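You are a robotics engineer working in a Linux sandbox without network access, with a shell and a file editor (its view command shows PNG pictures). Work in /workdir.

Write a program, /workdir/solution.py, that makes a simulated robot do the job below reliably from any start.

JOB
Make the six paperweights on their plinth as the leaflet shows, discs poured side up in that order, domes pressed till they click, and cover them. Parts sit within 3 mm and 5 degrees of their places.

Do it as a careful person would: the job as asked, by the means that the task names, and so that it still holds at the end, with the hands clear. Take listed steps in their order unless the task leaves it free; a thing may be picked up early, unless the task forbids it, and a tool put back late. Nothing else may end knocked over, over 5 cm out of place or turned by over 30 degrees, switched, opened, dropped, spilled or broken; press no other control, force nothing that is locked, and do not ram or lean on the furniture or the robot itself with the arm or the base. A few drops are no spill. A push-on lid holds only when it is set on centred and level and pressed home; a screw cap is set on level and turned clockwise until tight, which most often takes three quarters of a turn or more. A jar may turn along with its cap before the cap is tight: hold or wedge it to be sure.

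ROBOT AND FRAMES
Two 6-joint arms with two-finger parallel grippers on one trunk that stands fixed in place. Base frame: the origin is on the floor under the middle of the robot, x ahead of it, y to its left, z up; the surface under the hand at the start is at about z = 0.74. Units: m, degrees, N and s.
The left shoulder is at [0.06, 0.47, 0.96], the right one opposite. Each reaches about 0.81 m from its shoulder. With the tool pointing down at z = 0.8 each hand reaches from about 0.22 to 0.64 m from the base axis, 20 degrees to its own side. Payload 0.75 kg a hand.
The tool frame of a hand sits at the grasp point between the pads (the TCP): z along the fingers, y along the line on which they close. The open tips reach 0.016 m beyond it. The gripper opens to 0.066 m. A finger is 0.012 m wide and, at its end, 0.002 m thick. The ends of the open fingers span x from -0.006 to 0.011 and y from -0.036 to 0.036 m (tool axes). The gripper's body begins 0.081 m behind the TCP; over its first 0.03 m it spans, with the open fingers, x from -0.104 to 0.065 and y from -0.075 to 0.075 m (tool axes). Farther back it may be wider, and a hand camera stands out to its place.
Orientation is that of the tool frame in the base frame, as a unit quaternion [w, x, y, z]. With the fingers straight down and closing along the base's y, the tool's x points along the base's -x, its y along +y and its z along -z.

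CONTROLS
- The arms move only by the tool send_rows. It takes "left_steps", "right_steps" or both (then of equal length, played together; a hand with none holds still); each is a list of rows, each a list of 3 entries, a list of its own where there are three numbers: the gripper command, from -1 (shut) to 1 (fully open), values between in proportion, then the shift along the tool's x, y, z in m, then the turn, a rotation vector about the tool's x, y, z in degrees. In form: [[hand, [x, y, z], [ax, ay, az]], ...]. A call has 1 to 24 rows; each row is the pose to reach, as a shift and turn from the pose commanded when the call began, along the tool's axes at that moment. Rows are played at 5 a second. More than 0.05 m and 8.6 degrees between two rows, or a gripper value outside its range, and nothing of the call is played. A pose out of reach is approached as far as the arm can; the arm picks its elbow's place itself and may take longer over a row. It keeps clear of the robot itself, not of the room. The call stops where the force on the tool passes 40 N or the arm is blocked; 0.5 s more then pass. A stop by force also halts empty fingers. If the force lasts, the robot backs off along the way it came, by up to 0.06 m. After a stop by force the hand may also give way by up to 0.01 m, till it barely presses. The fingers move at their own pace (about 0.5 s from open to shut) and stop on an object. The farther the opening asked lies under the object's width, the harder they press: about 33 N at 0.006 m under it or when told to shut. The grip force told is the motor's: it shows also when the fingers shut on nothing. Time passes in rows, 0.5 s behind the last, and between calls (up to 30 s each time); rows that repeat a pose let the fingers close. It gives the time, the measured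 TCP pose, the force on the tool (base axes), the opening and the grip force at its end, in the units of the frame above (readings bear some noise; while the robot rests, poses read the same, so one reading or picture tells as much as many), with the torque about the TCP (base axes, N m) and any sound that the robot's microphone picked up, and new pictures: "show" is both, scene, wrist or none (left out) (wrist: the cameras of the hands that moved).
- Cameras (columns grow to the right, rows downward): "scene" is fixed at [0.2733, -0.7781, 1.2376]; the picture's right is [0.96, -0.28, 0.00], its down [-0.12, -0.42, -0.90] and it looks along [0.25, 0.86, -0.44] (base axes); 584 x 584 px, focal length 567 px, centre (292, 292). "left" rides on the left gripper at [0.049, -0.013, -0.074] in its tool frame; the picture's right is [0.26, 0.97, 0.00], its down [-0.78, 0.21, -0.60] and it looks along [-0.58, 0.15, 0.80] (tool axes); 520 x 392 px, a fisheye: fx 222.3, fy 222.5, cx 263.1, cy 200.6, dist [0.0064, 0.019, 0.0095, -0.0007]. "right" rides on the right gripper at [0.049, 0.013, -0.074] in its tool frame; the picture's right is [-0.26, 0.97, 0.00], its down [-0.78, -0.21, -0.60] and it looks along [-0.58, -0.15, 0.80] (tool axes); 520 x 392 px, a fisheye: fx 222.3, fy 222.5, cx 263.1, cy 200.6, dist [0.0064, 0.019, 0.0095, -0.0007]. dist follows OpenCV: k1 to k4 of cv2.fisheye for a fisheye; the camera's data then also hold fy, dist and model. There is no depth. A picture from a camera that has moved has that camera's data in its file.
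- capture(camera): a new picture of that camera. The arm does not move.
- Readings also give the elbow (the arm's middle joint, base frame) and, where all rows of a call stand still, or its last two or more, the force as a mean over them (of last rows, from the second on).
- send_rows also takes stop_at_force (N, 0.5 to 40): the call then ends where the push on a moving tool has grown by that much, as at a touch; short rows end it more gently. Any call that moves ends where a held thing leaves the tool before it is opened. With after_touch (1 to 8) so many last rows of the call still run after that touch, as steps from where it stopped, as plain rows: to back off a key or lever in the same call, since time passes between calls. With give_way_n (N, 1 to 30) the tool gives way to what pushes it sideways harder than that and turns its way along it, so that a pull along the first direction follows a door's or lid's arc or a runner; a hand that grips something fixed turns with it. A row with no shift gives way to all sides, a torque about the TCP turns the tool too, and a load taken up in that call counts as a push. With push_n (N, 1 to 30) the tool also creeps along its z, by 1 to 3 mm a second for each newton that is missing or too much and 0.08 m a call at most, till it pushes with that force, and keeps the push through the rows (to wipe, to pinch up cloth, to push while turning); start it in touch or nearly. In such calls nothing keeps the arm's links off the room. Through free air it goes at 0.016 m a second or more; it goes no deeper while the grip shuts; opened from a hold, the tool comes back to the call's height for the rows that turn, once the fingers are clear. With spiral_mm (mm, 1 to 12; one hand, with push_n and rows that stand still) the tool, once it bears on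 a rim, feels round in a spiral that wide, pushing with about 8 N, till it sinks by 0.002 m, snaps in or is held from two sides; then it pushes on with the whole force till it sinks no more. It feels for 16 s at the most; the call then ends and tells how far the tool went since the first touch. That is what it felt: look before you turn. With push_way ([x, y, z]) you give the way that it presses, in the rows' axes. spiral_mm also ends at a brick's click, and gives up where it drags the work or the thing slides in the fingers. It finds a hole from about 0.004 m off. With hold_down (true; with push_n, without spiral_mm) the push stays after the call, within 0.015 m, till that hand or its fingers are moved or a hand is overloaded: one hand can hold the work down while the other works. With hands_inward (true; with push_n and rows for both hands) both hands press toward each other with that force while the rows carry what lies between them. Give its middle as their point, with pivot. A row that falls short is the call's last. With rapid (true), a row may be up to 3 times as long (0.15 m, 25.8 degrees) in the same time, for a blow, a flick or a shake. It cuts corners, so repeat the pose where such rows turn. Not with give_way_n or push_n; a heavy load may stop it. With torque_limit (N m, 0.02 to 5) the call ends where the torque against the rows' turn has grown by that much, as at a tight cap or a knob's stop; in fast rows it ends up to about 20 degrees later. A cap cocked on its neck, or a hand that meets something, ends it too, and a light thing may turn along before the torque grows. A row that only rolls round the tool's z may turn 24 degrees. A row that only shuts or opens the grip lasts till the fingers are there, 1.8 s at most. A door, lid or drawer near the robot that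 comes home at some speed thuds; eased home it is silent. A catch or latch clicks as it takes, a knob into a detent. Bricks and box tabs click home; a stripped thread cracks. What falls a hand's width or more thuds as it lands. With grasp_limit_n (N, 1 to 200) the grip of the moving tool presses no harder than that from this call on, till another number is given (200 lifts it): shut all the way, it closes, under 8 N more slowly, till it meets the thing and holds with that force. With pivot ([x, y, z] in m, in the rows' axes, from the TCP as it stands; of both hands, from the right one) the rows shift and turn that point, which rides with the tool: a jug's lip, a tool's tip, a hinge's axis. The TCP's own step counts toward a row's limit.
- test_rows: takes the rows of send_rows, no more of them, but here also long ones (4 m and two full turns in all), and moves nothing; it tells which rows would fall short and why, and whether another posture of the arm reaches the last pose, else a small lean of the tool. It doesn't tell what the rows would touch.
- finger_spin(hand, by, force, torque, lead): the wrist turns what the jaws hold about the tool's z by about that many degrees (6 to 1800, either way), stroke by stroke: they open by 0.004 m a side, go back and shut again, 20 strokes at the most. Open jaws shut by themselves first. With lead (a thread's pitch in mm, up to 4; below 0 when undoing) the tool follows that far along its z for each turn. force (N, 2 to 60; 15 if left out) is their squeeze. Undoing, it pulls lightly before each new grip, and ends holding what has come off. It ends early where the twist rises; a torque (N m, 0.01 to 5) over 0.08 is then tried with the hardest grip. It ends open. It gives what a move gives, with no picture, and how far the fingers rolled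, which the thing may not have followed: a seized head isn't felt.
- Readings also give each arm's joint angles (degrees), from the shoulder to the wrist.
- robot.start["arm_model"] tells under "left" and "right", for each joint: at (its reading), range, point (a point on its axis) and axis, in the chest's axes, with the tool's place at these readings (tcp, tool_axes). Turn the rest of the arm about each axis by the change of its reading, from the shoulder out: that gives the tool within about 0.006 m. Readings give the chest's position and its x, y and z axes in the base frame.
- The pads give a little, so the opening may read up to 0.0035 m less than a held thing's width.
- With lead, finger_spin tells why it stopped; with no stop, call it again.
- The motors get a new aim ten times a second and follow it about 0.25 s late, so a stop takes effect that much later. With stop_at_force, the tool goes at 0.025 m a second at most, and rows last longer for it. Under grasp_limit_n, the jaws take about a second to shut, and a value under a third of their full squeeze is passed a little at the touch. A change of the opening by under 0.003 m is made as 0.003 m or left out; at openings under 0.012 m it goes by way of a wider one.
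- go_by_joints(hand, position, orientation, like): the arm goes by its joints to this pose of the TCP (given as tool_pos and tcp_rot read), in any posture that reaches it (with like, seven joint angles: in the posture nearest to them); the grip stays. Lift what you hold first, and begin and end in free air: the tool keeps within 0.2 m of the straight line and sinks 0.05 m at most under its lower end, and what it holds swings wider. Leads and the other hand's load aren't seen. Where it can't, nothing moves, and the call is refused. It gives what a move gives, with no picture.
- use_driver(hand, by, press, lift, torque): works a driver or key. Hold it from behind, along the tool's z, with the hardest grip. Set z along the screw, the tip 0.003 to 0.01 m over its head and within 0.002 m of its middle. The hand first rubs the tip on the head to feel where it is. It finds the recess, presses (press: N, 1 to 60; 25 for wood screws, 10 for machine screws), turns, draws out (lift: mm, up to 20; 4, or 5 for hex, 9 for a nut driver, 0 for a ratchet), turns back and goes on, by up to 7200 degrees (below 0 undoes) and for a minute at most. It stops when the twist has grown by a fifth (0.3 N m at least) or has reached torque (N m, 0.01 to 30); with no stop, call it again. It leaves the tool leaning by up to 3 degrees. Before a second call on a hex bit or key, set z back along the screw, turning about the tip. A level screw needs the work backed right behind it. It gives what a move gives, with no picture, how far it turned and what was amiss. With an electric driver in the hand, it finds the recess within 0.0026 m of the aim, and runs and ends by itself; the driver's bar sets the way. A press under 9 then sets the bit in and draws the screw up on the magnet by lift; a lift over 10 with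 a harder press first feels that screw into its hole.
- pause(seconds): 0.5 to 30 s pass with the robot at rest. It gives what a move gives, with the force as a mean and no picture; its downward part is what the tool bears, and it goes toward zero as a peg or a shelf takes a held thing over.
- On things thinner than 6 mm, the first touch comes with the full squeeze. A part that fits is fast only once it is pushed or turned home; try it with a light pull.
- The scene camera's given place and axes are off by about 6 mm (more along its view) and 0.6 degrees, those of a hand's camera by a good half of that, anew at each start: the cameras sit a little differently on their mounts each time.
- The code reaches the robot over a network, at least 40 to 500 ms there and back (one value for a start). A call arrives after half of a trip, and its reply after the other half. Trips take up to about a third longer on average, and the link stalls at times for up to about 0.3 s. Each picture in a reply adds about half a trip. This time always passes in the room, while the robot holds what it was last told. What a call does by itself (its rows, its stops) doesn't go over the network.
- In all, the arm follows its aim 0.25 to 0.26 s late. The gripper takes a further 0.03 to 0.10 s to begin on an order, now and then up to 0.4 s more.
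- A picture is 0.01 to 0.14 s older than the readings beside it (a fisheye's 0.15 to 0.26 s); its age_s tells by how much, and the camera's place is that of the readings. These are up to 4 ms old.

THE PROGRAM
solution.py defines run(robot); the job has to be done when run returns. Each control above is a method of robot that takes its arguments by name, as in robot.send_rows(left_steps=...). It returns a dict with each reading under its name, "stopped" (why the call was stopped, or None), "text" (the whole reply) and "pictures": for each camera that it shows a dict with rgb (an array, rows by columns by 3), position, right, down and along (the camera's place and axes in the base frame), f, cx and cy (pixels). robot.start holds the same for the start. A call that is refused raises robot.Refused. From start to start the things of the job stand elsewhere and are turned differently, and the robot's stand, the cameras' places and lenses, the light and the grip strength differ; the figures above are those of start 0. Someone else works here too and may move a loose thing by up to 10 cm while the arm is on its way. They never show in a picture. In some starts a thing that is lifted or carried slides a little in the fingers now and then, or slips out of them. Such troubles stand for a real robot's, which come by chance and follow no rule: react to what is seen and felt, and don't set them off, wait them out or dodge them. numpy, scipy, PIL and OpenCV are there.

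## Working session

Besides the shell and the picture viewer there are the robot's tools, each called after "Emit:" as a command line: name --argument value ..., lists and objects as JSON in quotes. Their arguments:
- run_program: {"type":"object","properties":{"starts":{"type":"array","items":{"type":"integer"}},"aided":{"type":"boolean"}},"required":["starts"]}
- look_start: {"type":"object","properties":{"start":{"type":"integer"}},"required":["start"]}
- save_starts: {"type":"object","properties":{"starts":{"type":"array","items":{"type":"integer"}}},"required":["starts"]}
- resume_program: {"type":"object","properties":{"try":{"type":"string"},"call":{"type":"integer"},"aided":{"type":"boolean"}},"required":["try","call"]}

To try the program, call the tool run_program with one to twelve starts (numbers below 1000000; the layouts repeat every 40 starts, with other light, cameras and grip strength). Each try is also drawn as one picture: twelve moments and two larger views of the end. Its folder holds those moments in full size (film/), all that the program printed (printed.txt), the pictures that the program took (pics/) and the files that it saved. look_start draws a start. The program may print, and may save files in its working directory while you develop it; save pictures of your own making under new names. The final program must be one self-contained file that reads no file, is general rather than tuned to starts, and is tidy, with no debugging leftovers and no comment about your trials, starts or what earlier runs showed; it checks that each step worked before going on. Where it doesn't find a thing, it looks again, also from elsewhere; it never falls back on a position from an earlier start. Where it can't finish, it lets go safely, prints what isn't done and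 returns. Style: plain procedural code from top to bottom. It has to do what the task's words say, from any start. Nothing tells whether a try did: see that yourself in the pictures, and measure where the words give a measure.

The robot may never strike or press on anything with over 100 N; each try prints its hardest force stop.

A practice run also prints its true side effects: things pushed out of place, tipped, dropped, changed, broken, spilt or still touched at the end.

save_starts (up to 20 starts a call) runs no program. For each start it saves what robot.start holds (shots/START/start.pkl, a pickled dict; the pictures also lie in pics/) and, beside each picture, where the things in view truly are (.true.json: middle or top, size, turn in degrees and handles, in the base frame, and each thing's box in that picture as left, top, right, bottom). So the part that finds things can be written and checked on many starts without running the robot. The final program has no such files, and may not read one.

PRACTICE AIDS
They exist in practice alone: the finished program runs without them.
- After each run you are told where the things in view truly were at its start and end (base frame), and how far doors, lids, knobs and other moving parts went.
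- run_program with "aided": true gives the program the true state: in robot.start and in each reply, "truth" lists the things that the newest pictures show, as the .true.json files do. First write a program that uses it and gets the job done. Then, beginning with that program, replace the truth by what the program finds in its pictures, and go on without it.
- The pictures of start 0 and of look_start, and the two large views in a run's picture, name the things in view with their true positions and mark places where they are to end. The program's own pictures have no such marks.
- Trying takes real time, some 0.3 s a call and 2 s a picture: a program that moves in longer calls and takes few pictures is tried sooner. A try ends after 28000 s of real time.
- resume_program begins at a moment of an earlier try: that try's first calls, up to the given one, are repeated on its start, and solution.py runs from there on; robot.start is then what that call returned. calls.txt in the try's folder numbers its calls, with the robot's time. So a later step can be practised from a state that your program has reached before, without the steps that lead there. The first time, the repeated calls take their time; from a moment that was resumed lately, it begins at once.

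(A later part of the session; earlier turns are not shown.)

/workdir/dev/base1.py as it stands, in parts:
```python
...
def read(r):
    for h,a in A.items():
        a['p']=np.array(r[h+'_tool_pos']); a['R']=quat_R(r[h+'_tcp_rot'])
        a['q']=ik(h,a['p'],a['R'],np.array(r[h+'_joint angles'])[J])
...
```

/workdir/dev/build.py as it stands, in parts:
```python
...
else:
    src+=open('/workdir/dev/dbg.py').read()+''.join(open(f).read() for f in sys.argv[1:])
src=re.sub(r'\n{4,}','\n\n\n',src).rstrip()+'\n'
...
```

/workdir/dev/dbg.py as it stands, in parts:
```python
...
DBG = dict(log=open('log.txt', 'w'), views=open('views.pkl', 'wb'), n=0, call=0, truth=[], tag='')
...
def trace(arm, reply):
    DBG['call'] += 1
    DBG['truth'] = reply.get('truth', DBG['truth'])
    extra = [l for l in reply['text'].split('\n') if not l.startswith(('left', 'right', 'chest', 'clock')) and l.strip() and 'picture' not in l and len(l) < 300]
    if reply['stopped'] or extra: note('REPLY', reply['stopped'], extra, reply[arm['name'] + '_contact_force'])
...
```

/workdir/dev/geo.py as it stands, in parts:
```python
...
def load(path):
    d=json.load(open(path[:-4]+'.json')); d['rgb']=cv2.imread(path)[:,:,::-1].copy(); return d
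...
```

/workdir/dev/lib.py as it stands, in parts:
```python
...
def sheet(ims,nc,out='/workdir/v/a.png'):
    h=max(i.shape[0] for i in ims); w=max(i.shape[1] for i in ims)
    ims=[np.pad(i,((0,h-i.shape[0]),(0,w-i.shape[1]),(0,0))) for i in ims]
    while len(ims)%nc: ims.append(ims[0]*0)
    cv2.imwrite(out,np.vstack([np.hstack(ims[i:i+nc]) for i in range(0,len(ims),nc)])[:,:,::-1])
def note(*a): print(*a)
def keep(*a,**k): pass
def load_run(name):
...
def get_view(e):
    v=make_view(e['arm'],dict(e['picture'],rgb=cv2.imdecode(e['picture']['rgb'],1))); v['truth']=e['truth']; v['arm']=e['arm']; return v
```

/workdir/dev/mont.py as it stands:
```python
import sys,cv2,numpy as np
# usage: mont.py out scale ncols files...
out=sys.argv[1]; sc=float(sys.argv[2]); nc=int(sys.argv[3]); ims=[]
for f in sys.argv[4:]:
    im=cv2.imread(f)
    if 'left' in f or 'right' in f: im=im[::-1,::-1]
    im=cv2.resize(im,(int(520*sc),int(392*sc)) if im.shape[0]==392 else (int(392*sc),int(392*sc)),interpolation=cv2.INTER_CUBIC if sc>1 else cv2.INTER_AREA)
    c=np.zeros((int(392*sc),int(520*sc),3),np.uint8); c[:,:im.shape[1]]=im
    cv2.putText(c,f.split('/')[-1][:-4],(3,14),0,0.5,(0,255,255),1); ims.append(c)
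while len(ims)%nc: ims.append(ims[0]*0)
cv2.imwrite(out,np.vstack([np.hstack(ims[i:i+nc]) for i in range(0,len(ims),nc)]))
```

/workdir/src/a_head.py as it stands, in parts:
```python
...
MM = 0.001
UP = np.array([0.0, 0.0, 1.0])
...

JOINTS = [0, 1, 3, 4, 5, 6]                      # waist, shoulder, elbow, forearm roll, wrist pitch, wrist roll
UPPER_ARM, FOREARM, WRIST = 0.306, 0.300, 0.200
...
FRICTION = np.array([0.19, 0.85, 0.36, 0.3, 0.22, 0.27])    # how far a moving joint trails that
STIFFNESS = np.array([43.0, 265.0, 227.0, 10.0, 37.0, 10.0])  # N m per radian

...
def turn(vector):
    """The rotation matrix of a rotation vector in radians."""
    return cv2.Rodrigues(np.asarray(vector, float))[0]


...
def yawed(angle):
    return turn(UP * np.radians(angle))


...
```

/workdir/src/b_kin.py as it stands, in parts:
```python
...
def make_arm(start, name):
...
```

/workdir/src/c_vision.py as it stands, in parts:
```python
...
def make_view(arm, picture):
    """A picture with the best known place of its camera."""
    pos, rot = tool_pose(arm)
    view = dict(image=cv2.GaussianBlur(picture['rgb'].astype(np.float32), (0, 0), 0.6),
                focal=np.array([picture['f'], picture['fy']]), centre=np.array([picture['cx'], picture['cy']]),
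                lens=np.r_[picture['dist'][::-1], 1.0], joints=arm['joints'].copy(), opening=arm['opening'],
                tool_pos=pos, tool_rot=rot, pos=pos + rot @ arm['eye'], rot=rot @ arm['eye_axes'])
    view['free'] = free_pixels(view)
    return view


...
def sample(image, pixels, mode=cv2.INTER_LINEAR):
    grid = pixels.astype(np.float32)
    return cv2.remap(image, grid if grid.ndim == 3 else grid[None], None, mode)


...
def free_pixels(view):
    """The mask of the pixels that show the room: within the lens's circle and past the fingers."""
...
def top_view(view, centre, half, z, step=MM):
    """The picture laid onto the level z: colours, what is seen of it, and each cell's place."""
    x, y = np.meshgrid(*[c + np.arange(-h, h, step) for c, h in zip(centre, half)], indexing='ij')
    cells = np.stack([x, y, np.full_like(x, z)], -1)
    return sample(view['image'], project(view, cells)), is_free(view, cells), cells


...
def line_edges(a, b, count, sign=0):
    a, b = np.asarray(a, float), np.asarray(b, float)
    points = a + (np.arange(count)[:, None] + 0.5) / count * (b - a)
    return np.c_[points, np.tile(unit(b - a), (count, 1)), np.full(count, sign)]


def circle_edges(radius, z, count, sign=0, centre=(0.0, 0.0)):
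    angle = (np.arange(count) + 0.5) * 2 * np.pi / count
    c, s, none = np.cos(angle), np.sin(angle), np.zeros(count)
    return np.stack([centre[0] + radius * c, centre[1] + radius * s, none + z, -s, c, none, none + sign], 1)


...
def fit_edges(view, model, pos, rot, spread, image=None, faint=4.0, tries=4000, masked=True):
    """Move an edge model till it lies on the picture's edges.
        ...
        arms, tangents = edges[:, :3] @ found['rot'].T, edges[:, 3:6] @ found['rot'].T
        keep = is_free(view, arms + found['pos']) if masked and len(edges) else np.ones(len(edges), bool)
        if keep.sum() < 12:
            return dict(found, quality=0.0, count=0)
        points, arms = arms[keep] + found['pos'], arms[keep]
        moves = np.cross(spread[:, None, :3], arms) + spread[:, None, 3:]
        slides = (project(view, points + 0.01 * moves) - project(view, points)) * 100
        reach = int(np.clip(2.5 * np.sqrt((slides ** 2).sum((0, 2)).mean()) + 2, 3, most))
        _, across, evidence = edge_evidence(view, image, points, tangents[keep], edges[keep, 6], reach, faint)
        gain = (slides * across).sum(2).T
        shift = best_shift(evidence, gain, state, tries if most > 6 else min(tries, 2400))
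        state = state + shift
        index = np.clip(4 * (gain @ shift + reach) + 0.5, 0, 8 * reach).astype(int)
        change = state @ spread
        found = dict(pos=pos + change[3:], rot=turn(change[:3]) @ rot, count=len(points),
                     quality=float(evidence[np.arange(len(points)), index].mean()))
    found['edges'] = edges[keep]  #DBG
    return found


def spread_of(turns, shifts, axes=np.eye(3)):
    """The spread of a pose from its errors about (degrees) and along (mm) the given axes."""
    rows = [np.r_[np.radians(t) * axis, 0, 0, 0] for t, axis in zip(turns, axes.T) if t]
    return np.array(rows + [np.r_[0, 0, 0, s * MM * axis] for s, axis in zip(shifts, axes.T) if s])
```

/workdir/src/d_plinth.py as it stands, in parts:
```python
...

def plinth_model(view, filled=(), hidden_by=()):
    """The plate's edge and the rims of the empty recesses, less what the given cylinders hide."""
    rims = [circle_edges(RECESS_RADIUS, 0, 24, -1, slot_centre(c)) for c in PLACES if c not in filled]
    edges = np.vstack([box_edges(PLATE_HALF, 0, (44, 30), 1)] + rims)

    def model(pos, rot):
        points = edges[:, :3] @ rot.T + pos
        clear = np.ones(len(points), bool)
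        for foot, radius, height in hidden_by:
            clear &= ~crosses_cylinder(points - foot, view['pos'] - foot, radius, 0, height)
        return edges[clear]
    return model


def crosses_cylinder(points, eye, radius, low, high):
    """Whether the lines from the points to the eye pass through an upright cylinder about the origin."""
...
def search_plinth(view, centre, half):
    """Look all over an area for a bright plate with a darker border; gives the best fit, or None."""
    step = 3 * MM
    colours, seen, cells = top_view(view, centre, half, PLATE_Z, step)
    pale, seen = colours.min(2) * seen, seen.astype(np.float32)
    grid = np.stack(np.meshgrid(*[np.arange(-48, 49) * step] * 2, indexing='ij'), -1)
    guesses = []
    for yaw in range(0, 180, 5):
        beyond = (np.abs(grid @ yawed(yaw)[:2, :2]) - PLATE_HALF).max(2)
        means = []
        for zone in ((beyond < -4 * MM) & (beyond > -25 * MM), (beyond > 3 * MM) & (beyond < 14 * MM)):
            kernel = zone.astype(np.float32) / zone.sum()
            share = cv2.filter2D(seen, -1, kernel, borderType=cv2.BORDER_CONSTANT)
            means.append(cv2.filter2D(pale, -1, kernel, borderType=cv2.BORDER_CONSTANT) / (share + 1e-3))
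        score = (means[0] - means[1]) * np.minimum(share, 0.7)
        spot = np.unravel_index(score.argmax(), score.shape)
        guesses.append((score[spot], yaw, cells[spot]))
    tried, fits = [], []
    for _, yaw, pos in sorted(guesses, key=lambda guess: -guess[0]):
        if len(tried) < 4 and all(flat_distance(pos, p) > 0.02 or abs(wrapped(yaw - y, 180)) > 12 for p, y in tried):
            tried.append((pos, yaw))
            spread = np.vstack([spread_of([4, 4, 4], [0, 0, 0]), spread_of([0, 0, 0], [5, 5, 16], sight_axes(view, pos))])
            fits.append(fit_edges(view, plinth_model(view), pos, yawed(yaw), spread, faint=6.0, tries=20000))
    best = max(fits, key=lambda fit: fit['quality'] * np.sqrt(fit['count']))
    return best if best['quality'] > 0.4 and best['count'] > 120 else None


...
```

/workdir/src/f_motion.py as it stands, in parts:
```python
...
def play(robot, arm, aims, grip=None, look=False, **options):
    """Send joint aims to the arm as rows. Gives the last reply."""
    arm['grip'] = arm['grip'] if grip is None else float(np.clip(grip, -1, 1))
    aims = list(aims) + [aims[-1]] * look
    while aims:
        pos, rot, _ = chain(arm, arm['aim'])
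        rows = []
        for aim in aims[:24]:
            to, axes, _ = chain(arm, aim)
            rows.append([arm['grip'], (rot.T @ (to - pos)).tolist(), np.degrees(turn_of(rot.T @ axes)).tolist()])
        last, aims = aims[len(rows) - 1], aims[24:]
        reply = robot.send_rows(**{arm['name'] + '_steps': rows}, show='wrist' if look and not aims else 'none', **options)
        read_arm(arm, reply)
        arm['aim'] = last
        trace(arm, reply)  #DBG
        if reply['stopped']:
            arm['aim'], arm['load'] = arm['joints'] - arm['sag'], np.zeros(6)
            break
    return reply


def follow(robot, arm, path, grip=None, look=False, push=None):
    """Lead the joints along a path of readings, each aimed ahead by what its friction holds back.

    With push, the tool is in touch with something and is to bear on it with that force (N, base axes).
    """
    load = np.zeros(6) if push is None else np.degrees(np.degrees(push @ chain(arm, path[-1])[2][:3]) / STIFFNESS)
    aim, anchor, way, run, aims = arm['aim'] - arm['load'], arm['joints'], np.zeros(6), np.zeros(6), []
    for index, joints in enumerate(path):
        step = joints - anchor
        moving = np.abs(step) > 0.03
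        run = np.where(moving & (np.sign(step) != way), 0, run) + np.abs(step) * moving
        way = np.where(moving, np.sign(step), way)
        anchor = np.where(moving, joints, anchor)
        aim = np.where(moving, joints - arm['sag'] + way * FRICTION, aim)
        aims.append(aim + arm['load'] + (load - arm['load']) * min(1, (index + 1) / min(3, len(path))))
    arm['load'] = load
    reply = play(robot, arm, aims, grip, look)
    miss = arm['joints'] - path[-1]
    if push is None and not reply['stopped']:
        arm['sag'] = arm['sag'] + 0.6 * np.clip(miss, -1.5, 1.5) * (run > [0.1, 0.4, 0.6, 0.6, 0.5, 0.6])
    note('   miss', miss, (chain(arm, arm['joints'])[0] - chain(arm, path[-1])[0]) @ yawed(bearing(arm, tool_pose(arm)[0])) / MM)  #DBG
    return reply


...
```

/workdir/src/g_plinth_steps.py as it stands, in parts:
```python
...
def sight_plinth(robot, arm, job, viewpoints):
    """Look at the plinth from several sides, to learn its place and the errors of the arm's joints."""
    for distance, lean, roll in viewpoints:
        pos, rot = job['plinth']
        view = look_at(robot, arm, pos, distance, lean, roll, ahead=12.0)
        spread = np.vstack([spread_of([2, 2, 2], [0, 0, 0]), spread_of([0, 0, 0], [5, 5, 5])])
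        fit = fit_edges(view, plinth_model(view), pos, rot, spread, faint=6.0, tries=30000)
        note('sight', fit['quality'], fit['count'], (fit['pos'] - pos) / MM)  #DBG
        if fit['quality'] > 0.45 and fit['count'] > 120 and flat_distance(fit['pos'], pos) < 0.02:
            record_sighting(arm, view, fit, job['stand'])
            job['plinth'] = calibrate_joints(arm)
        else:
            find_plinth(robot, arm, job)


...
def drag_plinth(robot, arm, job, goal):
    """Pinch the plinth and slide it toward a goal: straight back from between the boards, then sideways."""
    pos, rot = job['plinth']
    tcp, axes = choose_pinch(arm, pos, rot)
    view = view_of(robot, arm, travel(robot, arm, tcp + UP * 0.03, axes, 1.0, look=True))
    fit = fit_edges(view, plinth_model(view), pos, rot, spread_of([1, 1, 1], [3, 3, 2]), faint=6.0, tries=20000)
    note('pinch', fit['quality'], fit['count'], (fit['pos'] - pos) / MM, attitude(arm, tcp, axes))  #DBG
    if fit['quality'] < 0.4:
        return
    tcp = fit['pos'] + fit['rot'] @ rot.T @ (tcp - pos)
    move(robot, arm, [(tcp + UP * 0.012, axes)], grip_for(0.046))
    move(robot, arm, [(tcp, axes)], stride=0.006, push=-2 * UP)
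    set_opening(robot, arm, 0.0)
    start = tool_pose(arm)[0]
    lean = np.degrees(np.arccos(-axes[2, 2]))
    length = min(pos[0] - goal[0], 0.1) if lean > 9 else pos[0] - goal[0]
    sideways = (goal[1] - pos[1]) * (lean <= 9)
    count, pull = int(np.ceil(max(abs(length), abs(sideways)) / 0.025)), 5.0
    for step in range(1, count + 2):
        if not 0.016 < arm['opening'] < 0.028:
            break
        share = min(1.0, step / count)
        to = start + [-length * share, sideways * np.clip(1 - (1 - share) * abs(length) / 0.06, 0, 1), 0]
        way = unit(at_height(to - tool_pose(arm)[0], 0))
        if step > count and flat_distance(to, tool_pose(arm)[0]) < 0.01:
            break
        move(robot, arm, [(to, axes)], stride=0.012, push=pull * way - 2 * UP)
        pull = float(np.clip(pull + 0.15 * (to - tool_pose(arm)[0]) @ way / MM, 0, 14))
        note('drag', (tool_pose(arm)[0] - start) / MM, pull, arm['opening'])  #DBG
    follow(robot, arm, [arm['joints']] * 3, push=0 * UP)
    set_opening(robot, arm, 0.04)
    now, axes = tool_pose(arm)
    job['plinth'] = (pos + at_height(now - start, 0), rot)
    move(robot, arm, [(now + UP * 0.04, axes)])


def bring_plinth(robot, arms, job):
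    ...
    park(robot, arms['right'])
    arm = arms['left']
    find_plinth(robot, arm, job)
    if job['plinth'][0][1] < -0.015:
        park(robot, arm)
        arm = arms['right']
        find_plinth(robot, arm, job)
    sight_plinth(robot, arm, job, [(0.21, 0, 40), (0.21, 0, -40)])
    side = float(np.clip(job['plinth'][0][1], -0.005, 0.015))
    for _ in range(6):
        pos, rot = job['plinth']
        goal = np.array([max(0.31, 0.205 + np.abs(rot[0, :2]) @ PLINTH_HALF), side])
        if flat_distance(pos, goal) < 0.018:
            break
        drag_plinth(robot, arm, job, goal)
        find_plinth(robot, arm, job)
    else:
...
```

```bash
cd /workdir; d=$(ls -d runs/*_start3 | tail -1); echo $d; cut -c1-200 $d/log.txt | head -90
```

```text
runs/011_start3
c1 v-1    miss [-0.11 -1.12 0.60 0.60 -0.73 -0.51] [-0.79 1.50 2.10]
c2 v-1    miss [-0.02 -0.41 0.68 0.41 -0.32 -0.02] [-0.87 -1.27 0.42]
c2 v0 eye left 0.774 [-1.92 -0.55 0.07]
c2 v0 joints left [0.27 0.47 -4.97 0.68 -0.72] [605.1 -19.8 -73.1] rms [0.19]
c3 v0    miss [-0.83 -1.12 0.46 1.16 -0.59 -1.33] [-0.29 0.05 3.23]
c4 v0    miss [0.14 1.28 -1.10 0.07 0.34 0.16] [2.27 1.76 -7.30]
c4 v1 eye right 0.761 [1.01 -1.27 -3.25]
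c4 v1 joints right [0.18 -0.41 0.81 -1.16 0.30] [596.6 -32.7 -78.1] rms [0.10]
c5 v1    miss [0.07 0.31 0.49 -0.21 -0.21 0.54] [-1.56 0.18 -6.38]
c5 v2 sight 0.725 245 [0.26 -0.19 -1.80]
c5 v2 joints right [-0.37 0.41 0.68 -1.32 0.60] [595.5 -34.6 -78.4] rms [0.52 0.49]
c6 v2    miss [-0.16 0.21 -0.76 0.05 0.46 -0.26] [1.04 -1.56 1.96]
c6 v3 sight 0.729 284 [0.13 -0.71 0.04]
c6 v3 joints right [-0.37 0.39 0.68 -1.28 0.26] [595.4 -35.0 -78.0] rms [0.54 0.54 0.29]
c7 v3    miss [0.19 -0.12 0.22 -0.40 -0.53 0.34] [1.27 1.10 0.62]
c7 v4 pinch 0.707 206 [0.74 0.28 -0.22] (-25.9 16.1)
c8 v4    miss [-0.05 0.12 -0.46 0.16 0.28 -0.02] [0.62 -0.04 1.12]
c9 v4    miss [0.02 0.08 -0.63 -0.03 0.64 0.06] [0.36 -0.08 2.42]
c11 v4    miss [-0.93 -0.33 0.42 2.11 0.14 0.48] [-2.17 -4.12 -0.10]
c11 v4 drag [-24.0 -4.63 -0.04] 5.2 0.0219
c12 v4    miss [-1.19 -0.07 -0.21 2.99 0.56 1.13] [-1.58 -4.53 -0.01]
c12 v4 drag [-48.1 -4.55 0.08] 5.6 0.0219
c13 v4    miss [-1.03 -0.39 0.39 3.36 0.16 1.57] [-2.88 -1.95 -0.02]
c13 v4 drag [-75.6 -3.45 0.09] 5.5 0.0219
c14 v4    miss [-1.08 -0.18 -0.13 3.36 0.23 1.82] [-0.96 -2.49 0.57]
c14 v4 drag [-98.8 -2.52 0.69] 5.8 0.0219
c15 v4    miss [0.72 -0.07 0.20 -2.86 0.08 -0.37] [0.00 -0.14 1.00]
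c17 v4    miss [0.41 -0.15 -0.03 -0.35 0.15 0.15] [0.25 3.05 1.83]
c18 v4    miss [-0.01 0.78 -1.50 0.07 0.66 -0.11] [1.71 0.20 0.31]
c18 v5 joints right [-0.36 0.36 0.75 -1.24 0.12] [595.1 -34.8 -77.9 520.2 -38.7 -83.9] rms [0.59 0.49 0.30 0.18]
c19 v5    miss [-0.16 -0.55 0.83 0.49 -0.56 0.28] [-0.14 0.12 1.37]
c19 v6 pinch 0.727 202 [-0.20 0.18 -1.31] (-36.2 -0)
c20 v6    miss [0.15 -0.01 0.42 -0.51 0.10 -0.25] [-2.20 -0.20 -1.99]
c21 v6    miss [-0.02 0.25 -0.88 -0.28 0.51 0.13] [1.49 -1.11 1.92]
c23 v6    miss [-0.81 -0.16 0.26 1.80 0.36 0.55] [-2.07 -1.95 0.33]
c23 v6 drag [-23.4 -2.87 0.37] 5.0 0.022
c24 v6    miss [-0.99 -0.61 1.21 2.60 -0.30 1.01] [-3.57 -1.02 0.18]
c24 v6 drag [-48.3 -3.31 0.25] 4.8 0.0219
c25 v6    miss [-1.10 -0.40 0.76 2.61 -0.20 1.14] [-2.36 -1.95 0.23]
c25 v6 drag [-70.1 -3.11 0.30] 4.9 0.0219
c26 v6    miss [-0.80 -0.37 0.77 2.46 -0.06 1.89] [-3.18 0.39 -0.03]
c26 v6 drag [-95.6 -2.19 0.03] 4.6 0.022
c27 v6    miss [-1.18 -0.33 0.66 2.43 -0.43 1.22] [-1.52 -3.10 0.02]
c27 v6 drag [-115.1 -3.18 0.11] 4.9 0.0219
c28 v6    miss [-0.87 -0.54 1.11 2.36 -0.56 1.73] [-3.40 -0.49 -0.12]
c28 v6 drag [-141.6 -3.06 -0.06] 4.7 0.022
c29 v6    miss [-0.90 -0.55 1.04 2.49 -0.39 2.41] [-3.59 -0.30 0.25]
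c29 v6 drag [-165.1 4.31 0.31] 4.7 0.0222
c30 v6    miss [-2.39 -0.28 0.50 2.39 0.01 1.44] [-2.27 -13.2 0.25]
c30 v6 drag [-176.7 11.6 0.30] 6.7 0.0219
c31 v6 REPLY stopped in row 6 (right hand): the arm was blocked; the commanded pose is now the measured one (stops so far: 1 stopped in row 6 (right hand): the arm was blocked; the commanded pose is n
c31 v6    miss [-3.44 -0.44 0.91 3.28 -1.12 2.38] [-0.15 -19.5 -0.05]
c31 v6 drag [-193.0 23.8 0.09] 9.7 0.0219
c32 v6 REPLY stopped in row 4 (right hand): the arm was blocked; the commanded pose is now the measured one (stops so far: 2 stopped in row 4 (right hand): the arm was blocked; the commanded pose is n
c32 v6    miss [-2.94 0.40 -0.68 5.79 0.78 1.87] [0.99 -7.92 0.05]
c32 v6 drag [-202.3 30.8 0.19] 11.0 0.0219
c33 v6 REPLY None (stops so far: 2) (-0.6 1.7 -1.6)
c33 v6    miss [0.05 -0.04 0.08 -0.11 -0.10 0.11] [-0.05 0.09 0.00]
c34 v6 REPLY None (stops so far: 2) (-1.6 -0.6 -0.8)
c35 v6 REPLY None (stops so far: 2) (0.7 1.8 -6.8)
c35 v6    miss [-0.18 0.39 -0.04 -0.40 0.10 -0.17] [-1.15 -2.70 -3.18]
c36 v6 REPLY None (stops so far: 2) (2.9 4.6 -4.5)
c36 v6    miss [-0.37 -0.29 0.94 0.09 -0.67 -0.52] [-1.56 -2.88 -2.57]
c36 v7 joints right [-0.09 -0.13 0.93 -1.06 -0.22] [595.3 -33.4 -77.6 519.9 -37.2 -83.5 340.3 -10.4 -92.5] rms [0.64 0.48 0.33 0.14 0.39]
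c37 v7 REPLY None (stops so far: 2) (1.7 2.3 3.2)
c37 v7    miss [0.04 0.24 -0.30 -0.35 0.06 -0.07] [0.81 -0.75 -0.76]
c37 v8 pinch 0.69 197 [-0.70 1.07 -1.88] (28.7 -0)
c38 v8 REPLY None (stops so far: 2) (2.7 2.3 3.5)
c38 v8    miss [0.01 0.34 -0.26 0.09 0.16 0.17] [-0.13 0.41 -1.99]
c39 v8 REPLY None (stops so far: 2) (-2.6 -4.5 9.4)
c39 v8    miss [-0.01 -0.35 0.31 -0.19 0.22 0.05] [-1.44 -0.68 1.81]
c40 v8 REPLY None (stops so far: 2) (-2.2 -6.7 10.6)
c41 v8 REPLY None (stops so far: 2) (15.9 4.9 -5.3)
c41 v8    miss [-1.26 0.07 -0.15 3.23 0.24 -0.80] [-0.09 -1.48 0.21]
c41 v8 drag [-13.7 3.21 0.35] 5.2 0.022
c42 v8 REPLY None (stops so far: 2) (14.1 10.3 -6.8)
c42 v8    miss [-0.26 -0.21 0.33 3.81 0.17 -0.12] [-1.59 9.55 0.59]
c42 v8 drag [-39.4 8.31 0.74] 3.8 0.022
c43 v8 REPLY None (stops so far: 2) (-5.0 -3.4 -6.7)
c43 v8    miss [1.59 -0.03 -0.02 -3.27 0.19 1.86] [-0.58 4.29 0.20]
c44 v8 REPLY None (stops so far: 2) (0.7 1.8 -3.2)
c45 v8 REPLY None (stops so far: 2) (0.6 1.7 -6.9)
c45 v8    miss [-0.38 0.18 -0.41 -0.05 0.37 -0.35] [0.51 -3.63 0.32]
c46 v8 REPLY None (stops so far: 2) (6.6 12.7 0)
c46 v8    miss [-0.15 -0.49 0.69 -0.08 -0.20 -0.02] [-2.35 -1.55 0.26]
c46 v9 joints right [0.24 -0.74 1.00 -0.82 -0.37] [595.9 -32.4 -77.5 520.3 -36.1 -83.3 340.9 -8.41 -92.3 298.1 1.76 -93.6] rms [0.69 0.50 0.34 0.13 0.46 0.41]
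c47 v9 REPLY None (stops so far: 2) (-7.1 -15.7 -1.3)
c47 v9    miss [-0.08 -0.09 0.20 -0.20 -0.21 -0.14] [-0.05 -1.39 -0.21]
c47 v10 sight 0.724 245 [-1.29 -0.57 -1.94]
c47 v10 joints right [0.00 -0.45 1.27 -0.58 -1.00] [593.1 -32.8 -76.9 516.9 -36.6 -82.7 337.6 -10.3 -91.7 294.7 -0.51 -93.0 294.5 -0.45 -93.2] rms [0.81 0.48 0.40 0.17 0.47 0.48 0.64]
```

```bash
cd /workdir; cut -c1-200 runs/011_start2/log.txt | grep -v miss; grep -v 'miss\|REPLY' runs/011_start3/log.txt | tail -9 | cut -c1-150; python3 dev/mont.py v/a.png 0.95 3 $(ls runs/011_start2/pics/*left.png | sed -n 2,4p) $(ls runs/011_start3/pics/*t.png | tail -4 | head -3)
```

```text
c2 v0 eye left 0.697 [2.80 1.41 0.63]
c3 v1 joints left [0.06 -0.02 -3.51 -0.15 -0.50] [541.3 30.6 -161.5] rms [0.13]
c4 v2 sight 0.287 264 [1.67 2.04 -0.92]
c49 v12 sight 0.691 260 [0.03 -0.55 -1.21]
c49 v12 joints right [-0.13 -0.29 1.45 -0.46 -1.59] [591.5 -32.9 -76.3 514.9 -36.6 -82.0 335.7 -11.0 -91.2 292.7 -1.63 -92.5 293.5 -1.18 -92.6] rms [0
c51 v13 joints left [0.68 -0.38 -5.40 1.29 -0.63] [607.4 -17.0 -72.9 306.7 4.70 -89.2] rms [0.14 0.29]
c52 v14 sight 0.563 263 [-0.75 0.72 -2.55]
c52 v14 joints left [-0.13 0.73 -4.75 1.35 -2.07] [598.7 -18.5 -74.4 300.0 8.50 -90.5] rms [0.48 0.48 0.45]
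c53 v15 sight 0.649 217 [-0.59 -0.79 -1.64]
c53 v15 joints left [-0.49 1.28 -4.47 1.20 -3.30] [594.9 -20.1 -75.7 297.7 9.30 -91.7] rms [0.63 0.50 0.32 0.60]
c54 v16 sight 0.587 241 [0.15 -1.15 0.62]
c54 v16 joints left [-0.32 1.02 -4.53 1.25 -2.72] [596.4 -19.8 -75.1 298.4 8.23 -91.2] rms [0.59 0.55 0.44 0.71 0.62]
```

View /workdir/v/a.png

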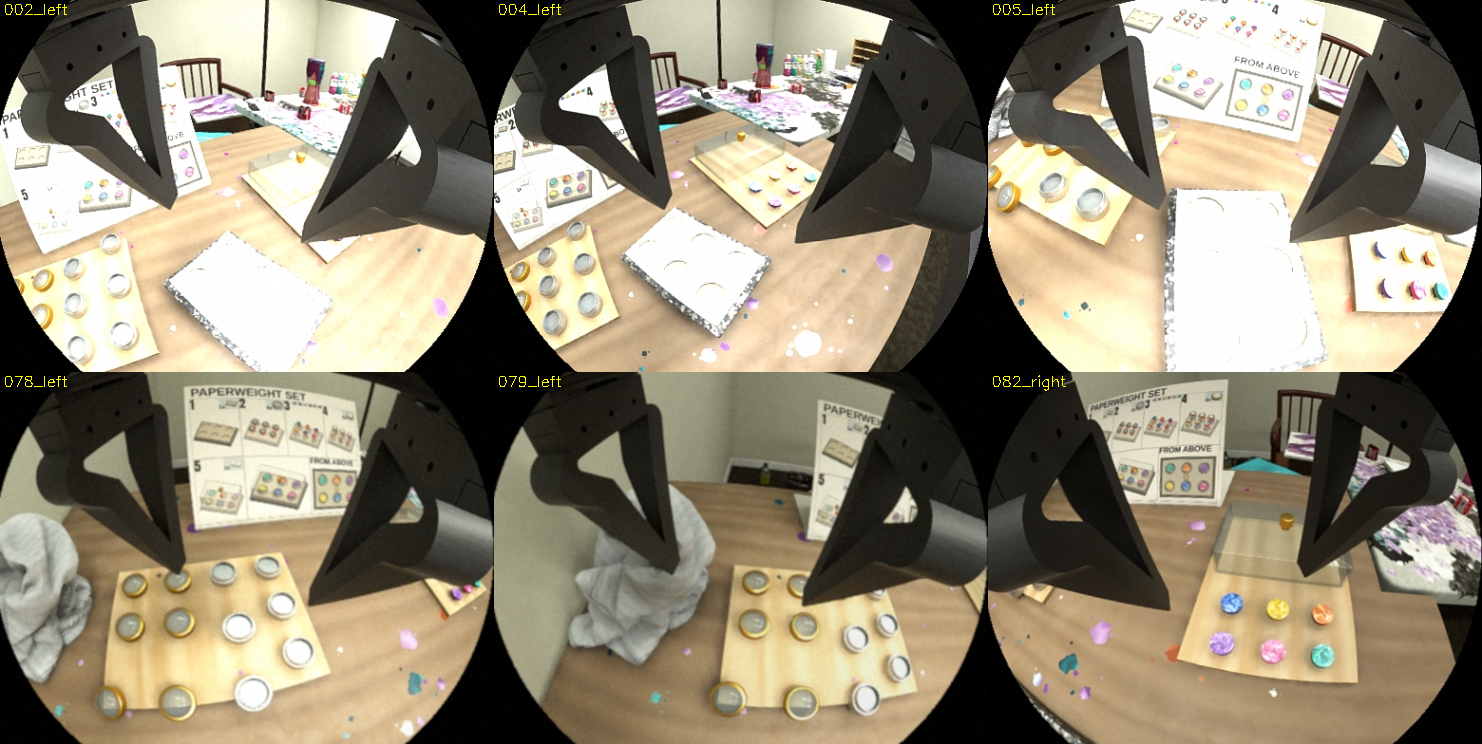

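```bash
cd /workdir; python3 - <<'E'
import cv2,numpy as np
ims=[]
for s in range(20):
    o=[]
    for h in ('left','right'):
        im=cv2.imread(f'shots/{s}/pics/000_{h}.png'); c=im[20:170,130:390].reshape(-1,3)
        o.append((np.median(c,0).astype(int).tolist(),round((im.min(2)>243).mean()*100,1)))
    print(s,o)
E
python3 dev/mont.py v/a.png 0.58 5 shots/{1,2,4,8,9,12,13,15,16,19}/pics/000_left.png shots/{1,2,4,8,9,12,13,15,16,19}/pics/000_right.png
```

```text
0 [([113, 152, 184], np.float64(0.3)), ([109, 147, 180], np.float64(0.5))]
1 [([121, 155, 182], np.float64(0.2)), ([147, 187, 216], np.float64(3.9))]
2 [([166, 206, 238], np.float64(8.7)), ([137, 173, 215], np.float64(0.7))]
3 [([123, 163, 191], np.float64(0.8)), ([118, 152, 178], np.float64(0.0))]
4 [([98, 131, 158], np.float64(0.0)), ([125, 154, 176], np.float64(1.3))]
5 [([104, 137, 167], np.float64(0.2)), ([108, 144, 174], np.float64(0.2))]
6 [([118, 147, 173], np.float64(0.5)), ([120, 149, 172], np.float64(3.1))]
7 [([110, 143, 161], np.float64(0.0)), ([103, 137, 166], np.float64(0.0))]
8 [([98, 137, 170], np.float64(0.0)), ([120, 163, 202], np.float64(2.0))]
9 [([97, 127, 148], np.float64(0.1)), ([95, 126, 148], np.float64(0.0))]
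10 [([112, 142, 169], np.float64(0.0)), ([143, 175, 202], np.float64(5.6))]
11 [([83, 116, 146], np.float64(0.0)), ([110, 142, 160], np.float64(0.0))]
12 [([105, 144, 174], np.float64(0.2)), ([104, 141, 171], np.float64(1.4))]
13 [([104, 133, 156], np.float64(0.2)), ([98, 130, 156], np.float64(0.0))]
14 [([87, 117, 148], np.float64(0.0)), ([105, 138, 166], np.float64(0.1))]
15 [([91, 120, 145], np.float64(0.0)), ([130, 170, 200], np.float64(2.4))]
16 [([108, 144, 170], np.float64(0.2)), ([109, 143, 171], np.float64(0.2))]
17 [([86, 118, 142], np.float64(0.0)), ([96, 132, 159], np.float64(0.0))]
18 [([104, 136, 169], np.float64(0.7)), ([121, 155, 184], np.float64(0.3))]
19 [([113, 154, 186], np.float64(0.2)), ([105, 146, 176], np.float64(0.0))]
```

View /workdir/v/a.png

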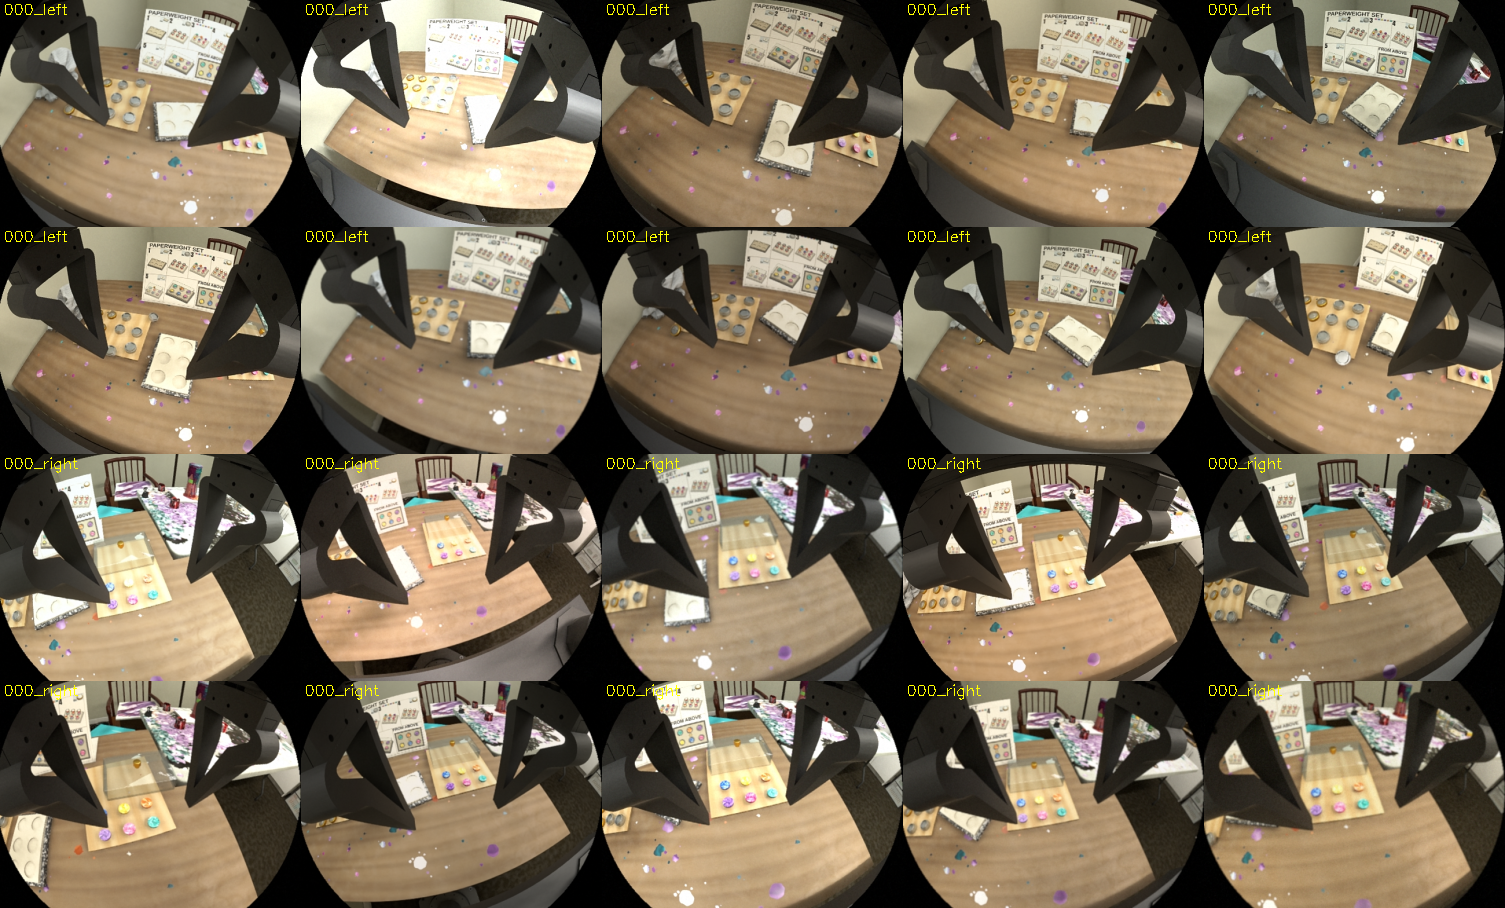

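```bash
cd /workdir; python3 - <<'E'
def sub(f,a,b):
    s=open(f).read(); assert a in s,(f,a); open(f,'w').write(s.replace(a,b))
sub('src/c_vision.py',"""        found = dict(pos=pos + change[3:], rot=turn(change[:3]) @ rot, count=len(points),
                     quality=float(evidence[np.arange(len(points)), index].mean()))
""","""        telling = sample(view['glare'], pixels + across * (gain @ shift)[:, None], cv2.INTER_NEAREST)[0] == 0
        found = dict(pos=pos + change[3:], rot=turn(change[:3]) @ rot, count=int(telling.sum()),
                     quality=float(evidence[np.arange(len(points)), index] @ telling / max(telling.sum(), 1)))
""")
sub('src/c_vision.py',"        _, across, evidence = edge_evidence","        pixels, across, evidence = edge_evidence")
sub('src/c_vision.py',"    view['free'] = free_pixels(view)\n","    view['free'] = free_pixels(view)\n    view['glare'] = cv2.erode((view['image'].min(2) > 238).astype(np.uint8), np.ones((3, 3), np.uint8))\n")
sub('src/f_motion.py',"arm['aim'], arm['load'] = arm['joints'] - arm['sag'], np.zeros(6)","arm['aim'], arm['load'] = arm['joints'].copy(), np.zeros(6)")
sub('src/f_motion.py',"    note('   miss'","    keep('move', hand=arm['name'], joints=arm['joints'], aim=arm['aim'], way=way, run=run, free=push is None, opening=arm['opening'], step=path[-1] - path[max(-3, -len(path))])  #DBG\n    note('   miss'")
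sub('src/a_head.py',"[43.0, 265.0, 227.0, 10.0, 37.0, 10.0]","[38.0, 265.0, 227.0, 18.0, 37.0, 15.0]")
sub('src/g_plinth_steps.py',"push=pull * way - 2 * UP","push=pull * way + UP")
sub('src/g_plinth_steps.py',"/ MM, 0, 14))","/ MM, 0, 10))")
sub('src/g_plinth_steps.py',"count, pull = int(np.ceil(max(abs(length), abs(sideways)) / 0.025)), 5.0","count, pull = int(np.ceil(max(abs(length), abs(sideways)) / 0.03)), 4.5")
sub('src/g_plinth_steps.py',"[0][1], -0.005, 0.015","[0][1], -0.01, 0.02")
sub('src/g_plinth_steps.py',"fit['count'] > 120","fit['count'] > 80")
sub('src/d_plinth.py',"best['count'] > 120","best['count'] > 90")
sub('dev/dbg.py',"('left', 'right', 'chest', 'clock')","('left', 'right', 'chest', 'clock', '(stops so far')")
sub('src/d_plinth.py',"""            fits.append(fit_edges(view, plinth_model(view), pos, yawed(yaw), spread, faint=6.0, tries=20000))""","""            fits.append(fit_plinth(view, pos, yawed(yaw), spread))""")
sub('src/d_plinth.py','''def plinth_model(view, filled=(), hidden_by=()):
    """The plate's edge and the rims of the empty recesses, less what the given cylinders hide."""''','''def fit_plinth(view, pos, rot, spread, filled=(), hidden_by=()):
    """Fit the plate's edge and the rims of the empty recesses, less what the given cylinders hide."""''')
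sub('src/d_plinth.py','''    def model(pos, rot):
        points = edges[:, :3] @ rot.T + pos
''','''    def model(place, axes):
        points = edges[:, :3] @ axes.T + place
''')
sub('src/d_plinth.py',"    return model\n\n\ndef crosses","    return fit_edges(view, model, pos, rot, spread, view['image'].min(2), faint=5.0, tries=24000)\n\n\ndef crosses")
sub('src/g_plinth_steps.py',"fit_edges(view, plinth_model(view), pos, rot, spread, faint=6.0, tries=30000)","fit_plinth(view, pos, rot, spread)")
sub('src/g_plinth_steps.py',"fit_edges(view, plinth_model(view), pos, rot, spread_of([1, 1, 1], [3, 3, 2]), faint=6.0, tries=20000)","fit_plinth(view, pos, rot, spread_of([1, 1, 1], [3, 3, 2]))")
sub('src/a_head.py',"JOINTS = [","""# Round parts (mm): the solids as (radius, bottom, top), the circles that show, the bore as (radius, floor).
SHAPES = {
    'setting': dict(solids=[(21, 0, 12), (18, 12, 18)], bore=(16.2, 10),
                    circles=[(21, 0), (21, 12), (18, 12), (18, 18), (16.2, 18), (16.2, 10)]),
    'dome': dict(solids=[(21.75, 0, 11)], circles=[(21.75, 0), (21.75, 11), (17.6, 11.4)]),
    'disc': dict(solids=[(15, 0, 7)], circles=[(15, 0), (15, 7)]),
}

JOINTS = [""")
E
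cat > src/e_parts.py <<'E'

# ---------------------------------------------------------------- round parts

def fit_part(view, kind, pos, rot, spread, hidden_by=(), tries=6000):
    """Fit the circles and the flanks of a round part, whose pose is that of the middle of its underside."""
    shape = SHAPES[kind]
    circles = np.vstack([circle_edges(r * MM, z * MM, 44) for r, z in shape['circles']])

    def model(place, axes):
        eye = (view['pos'] - place) @ axes
        edges = [circles]
        for radius, low, high in np.array(shape['solids']) * MM:
            if np.hypot(*eye[:2]) > 1.5 * radius:
                for way in (-1, 1):
                    angle = np.arctan2(eye[1], eye[0]) + way * np.arccos(radius / np.hypot(*eye[:2]))
                    x, y = radius * np.cos(angle), radius * np.sin(angle)
                    edges.append(line_edges([x, y, low], [x, y, high], 3))
        edges = np.vstack(edges)
        points, hidden = edges[:, :3], np.zeros(len(edges), bool)
        for radius, low, high in np.array(shape['solids']) * MM:
            hidden |= crosses_cylinder(points, eye, radius - 0.03 * MM, low, high - 0.03 * MM)
        if 'bore' in shape:
            mouth = points + (eye - points) * ((high - points[:, 2]) / (eye[2] - points[:, 2]))[:, None]
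            inside = np.hypot(*points[:, :2].T) < (shape['bore'][0] + 0.1) * MM
            hidden[inside] = np.hypot(*mouth[inside, :2].T) > (shape['bore'][0] + 0.01) * MM
        for foot, radius, height in hidden_by:
            hidden |= crosses_cylinder(points @ axes.T + place - foot, view['pos'] - foot, radius, 0, height)
        return edges[~hidden]
    return fit_edges(view, model, pos, rot, spread, faint=4.0, tries=tries)

E
cat > dev/t2.py <<'E'
exec(open('/workdir/dev/lib.py').read())
V,K=load_run('011_start3'); S=[k['n'] for k in K if k['tag']=='survey']
views=[get_view(V[n]) for n in (S[0],S[2])]
V2,_=load_run('011_start2'); views+=[get_view(V2[2])]
for s,h in ((13,'left'),(15,'right'),(1,'right')):
    st=pickle.load(open(f'/workdir/shots/{s}/start.pkl','rb')); a=make_arm(st,h); views.append(dict(make_view(a,st['pictures'][h]),arm=a))
ims=[]
for v in views:
    y=0.28 if v['arm']['name']=='left' else -0.25
    c,seen,cells=top_view(v,(0.57,y),(0.2,0.2),0.76,1.6*MM); L=np.log(c+8); w=L[...,0]-L[...,2]; g=L[...,1]-(L[...,0]+L[...,2])/2
    print(np.median(w[seen]),np.median(g[seen]))
    ims.append([np.clip(x,0,255).astype(np.uint8)[::-1,::-1] for x in (c,np.dstack([128+(w-np.median(w[seen]))*200]*3),np.dstack([128+(g-np.median(g[seen]))*400]*3))])
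sheet([i[k] for k in range(3) for i in ims],6)
E
python3 dev/t2.py
```

```text
0.44123697 0.07689381
0.4218886 0.061938047
0.32713604 0.04788065
0.42017698 0.0513134
0.39844632 0.06682801
0.339746 0.05709648
```

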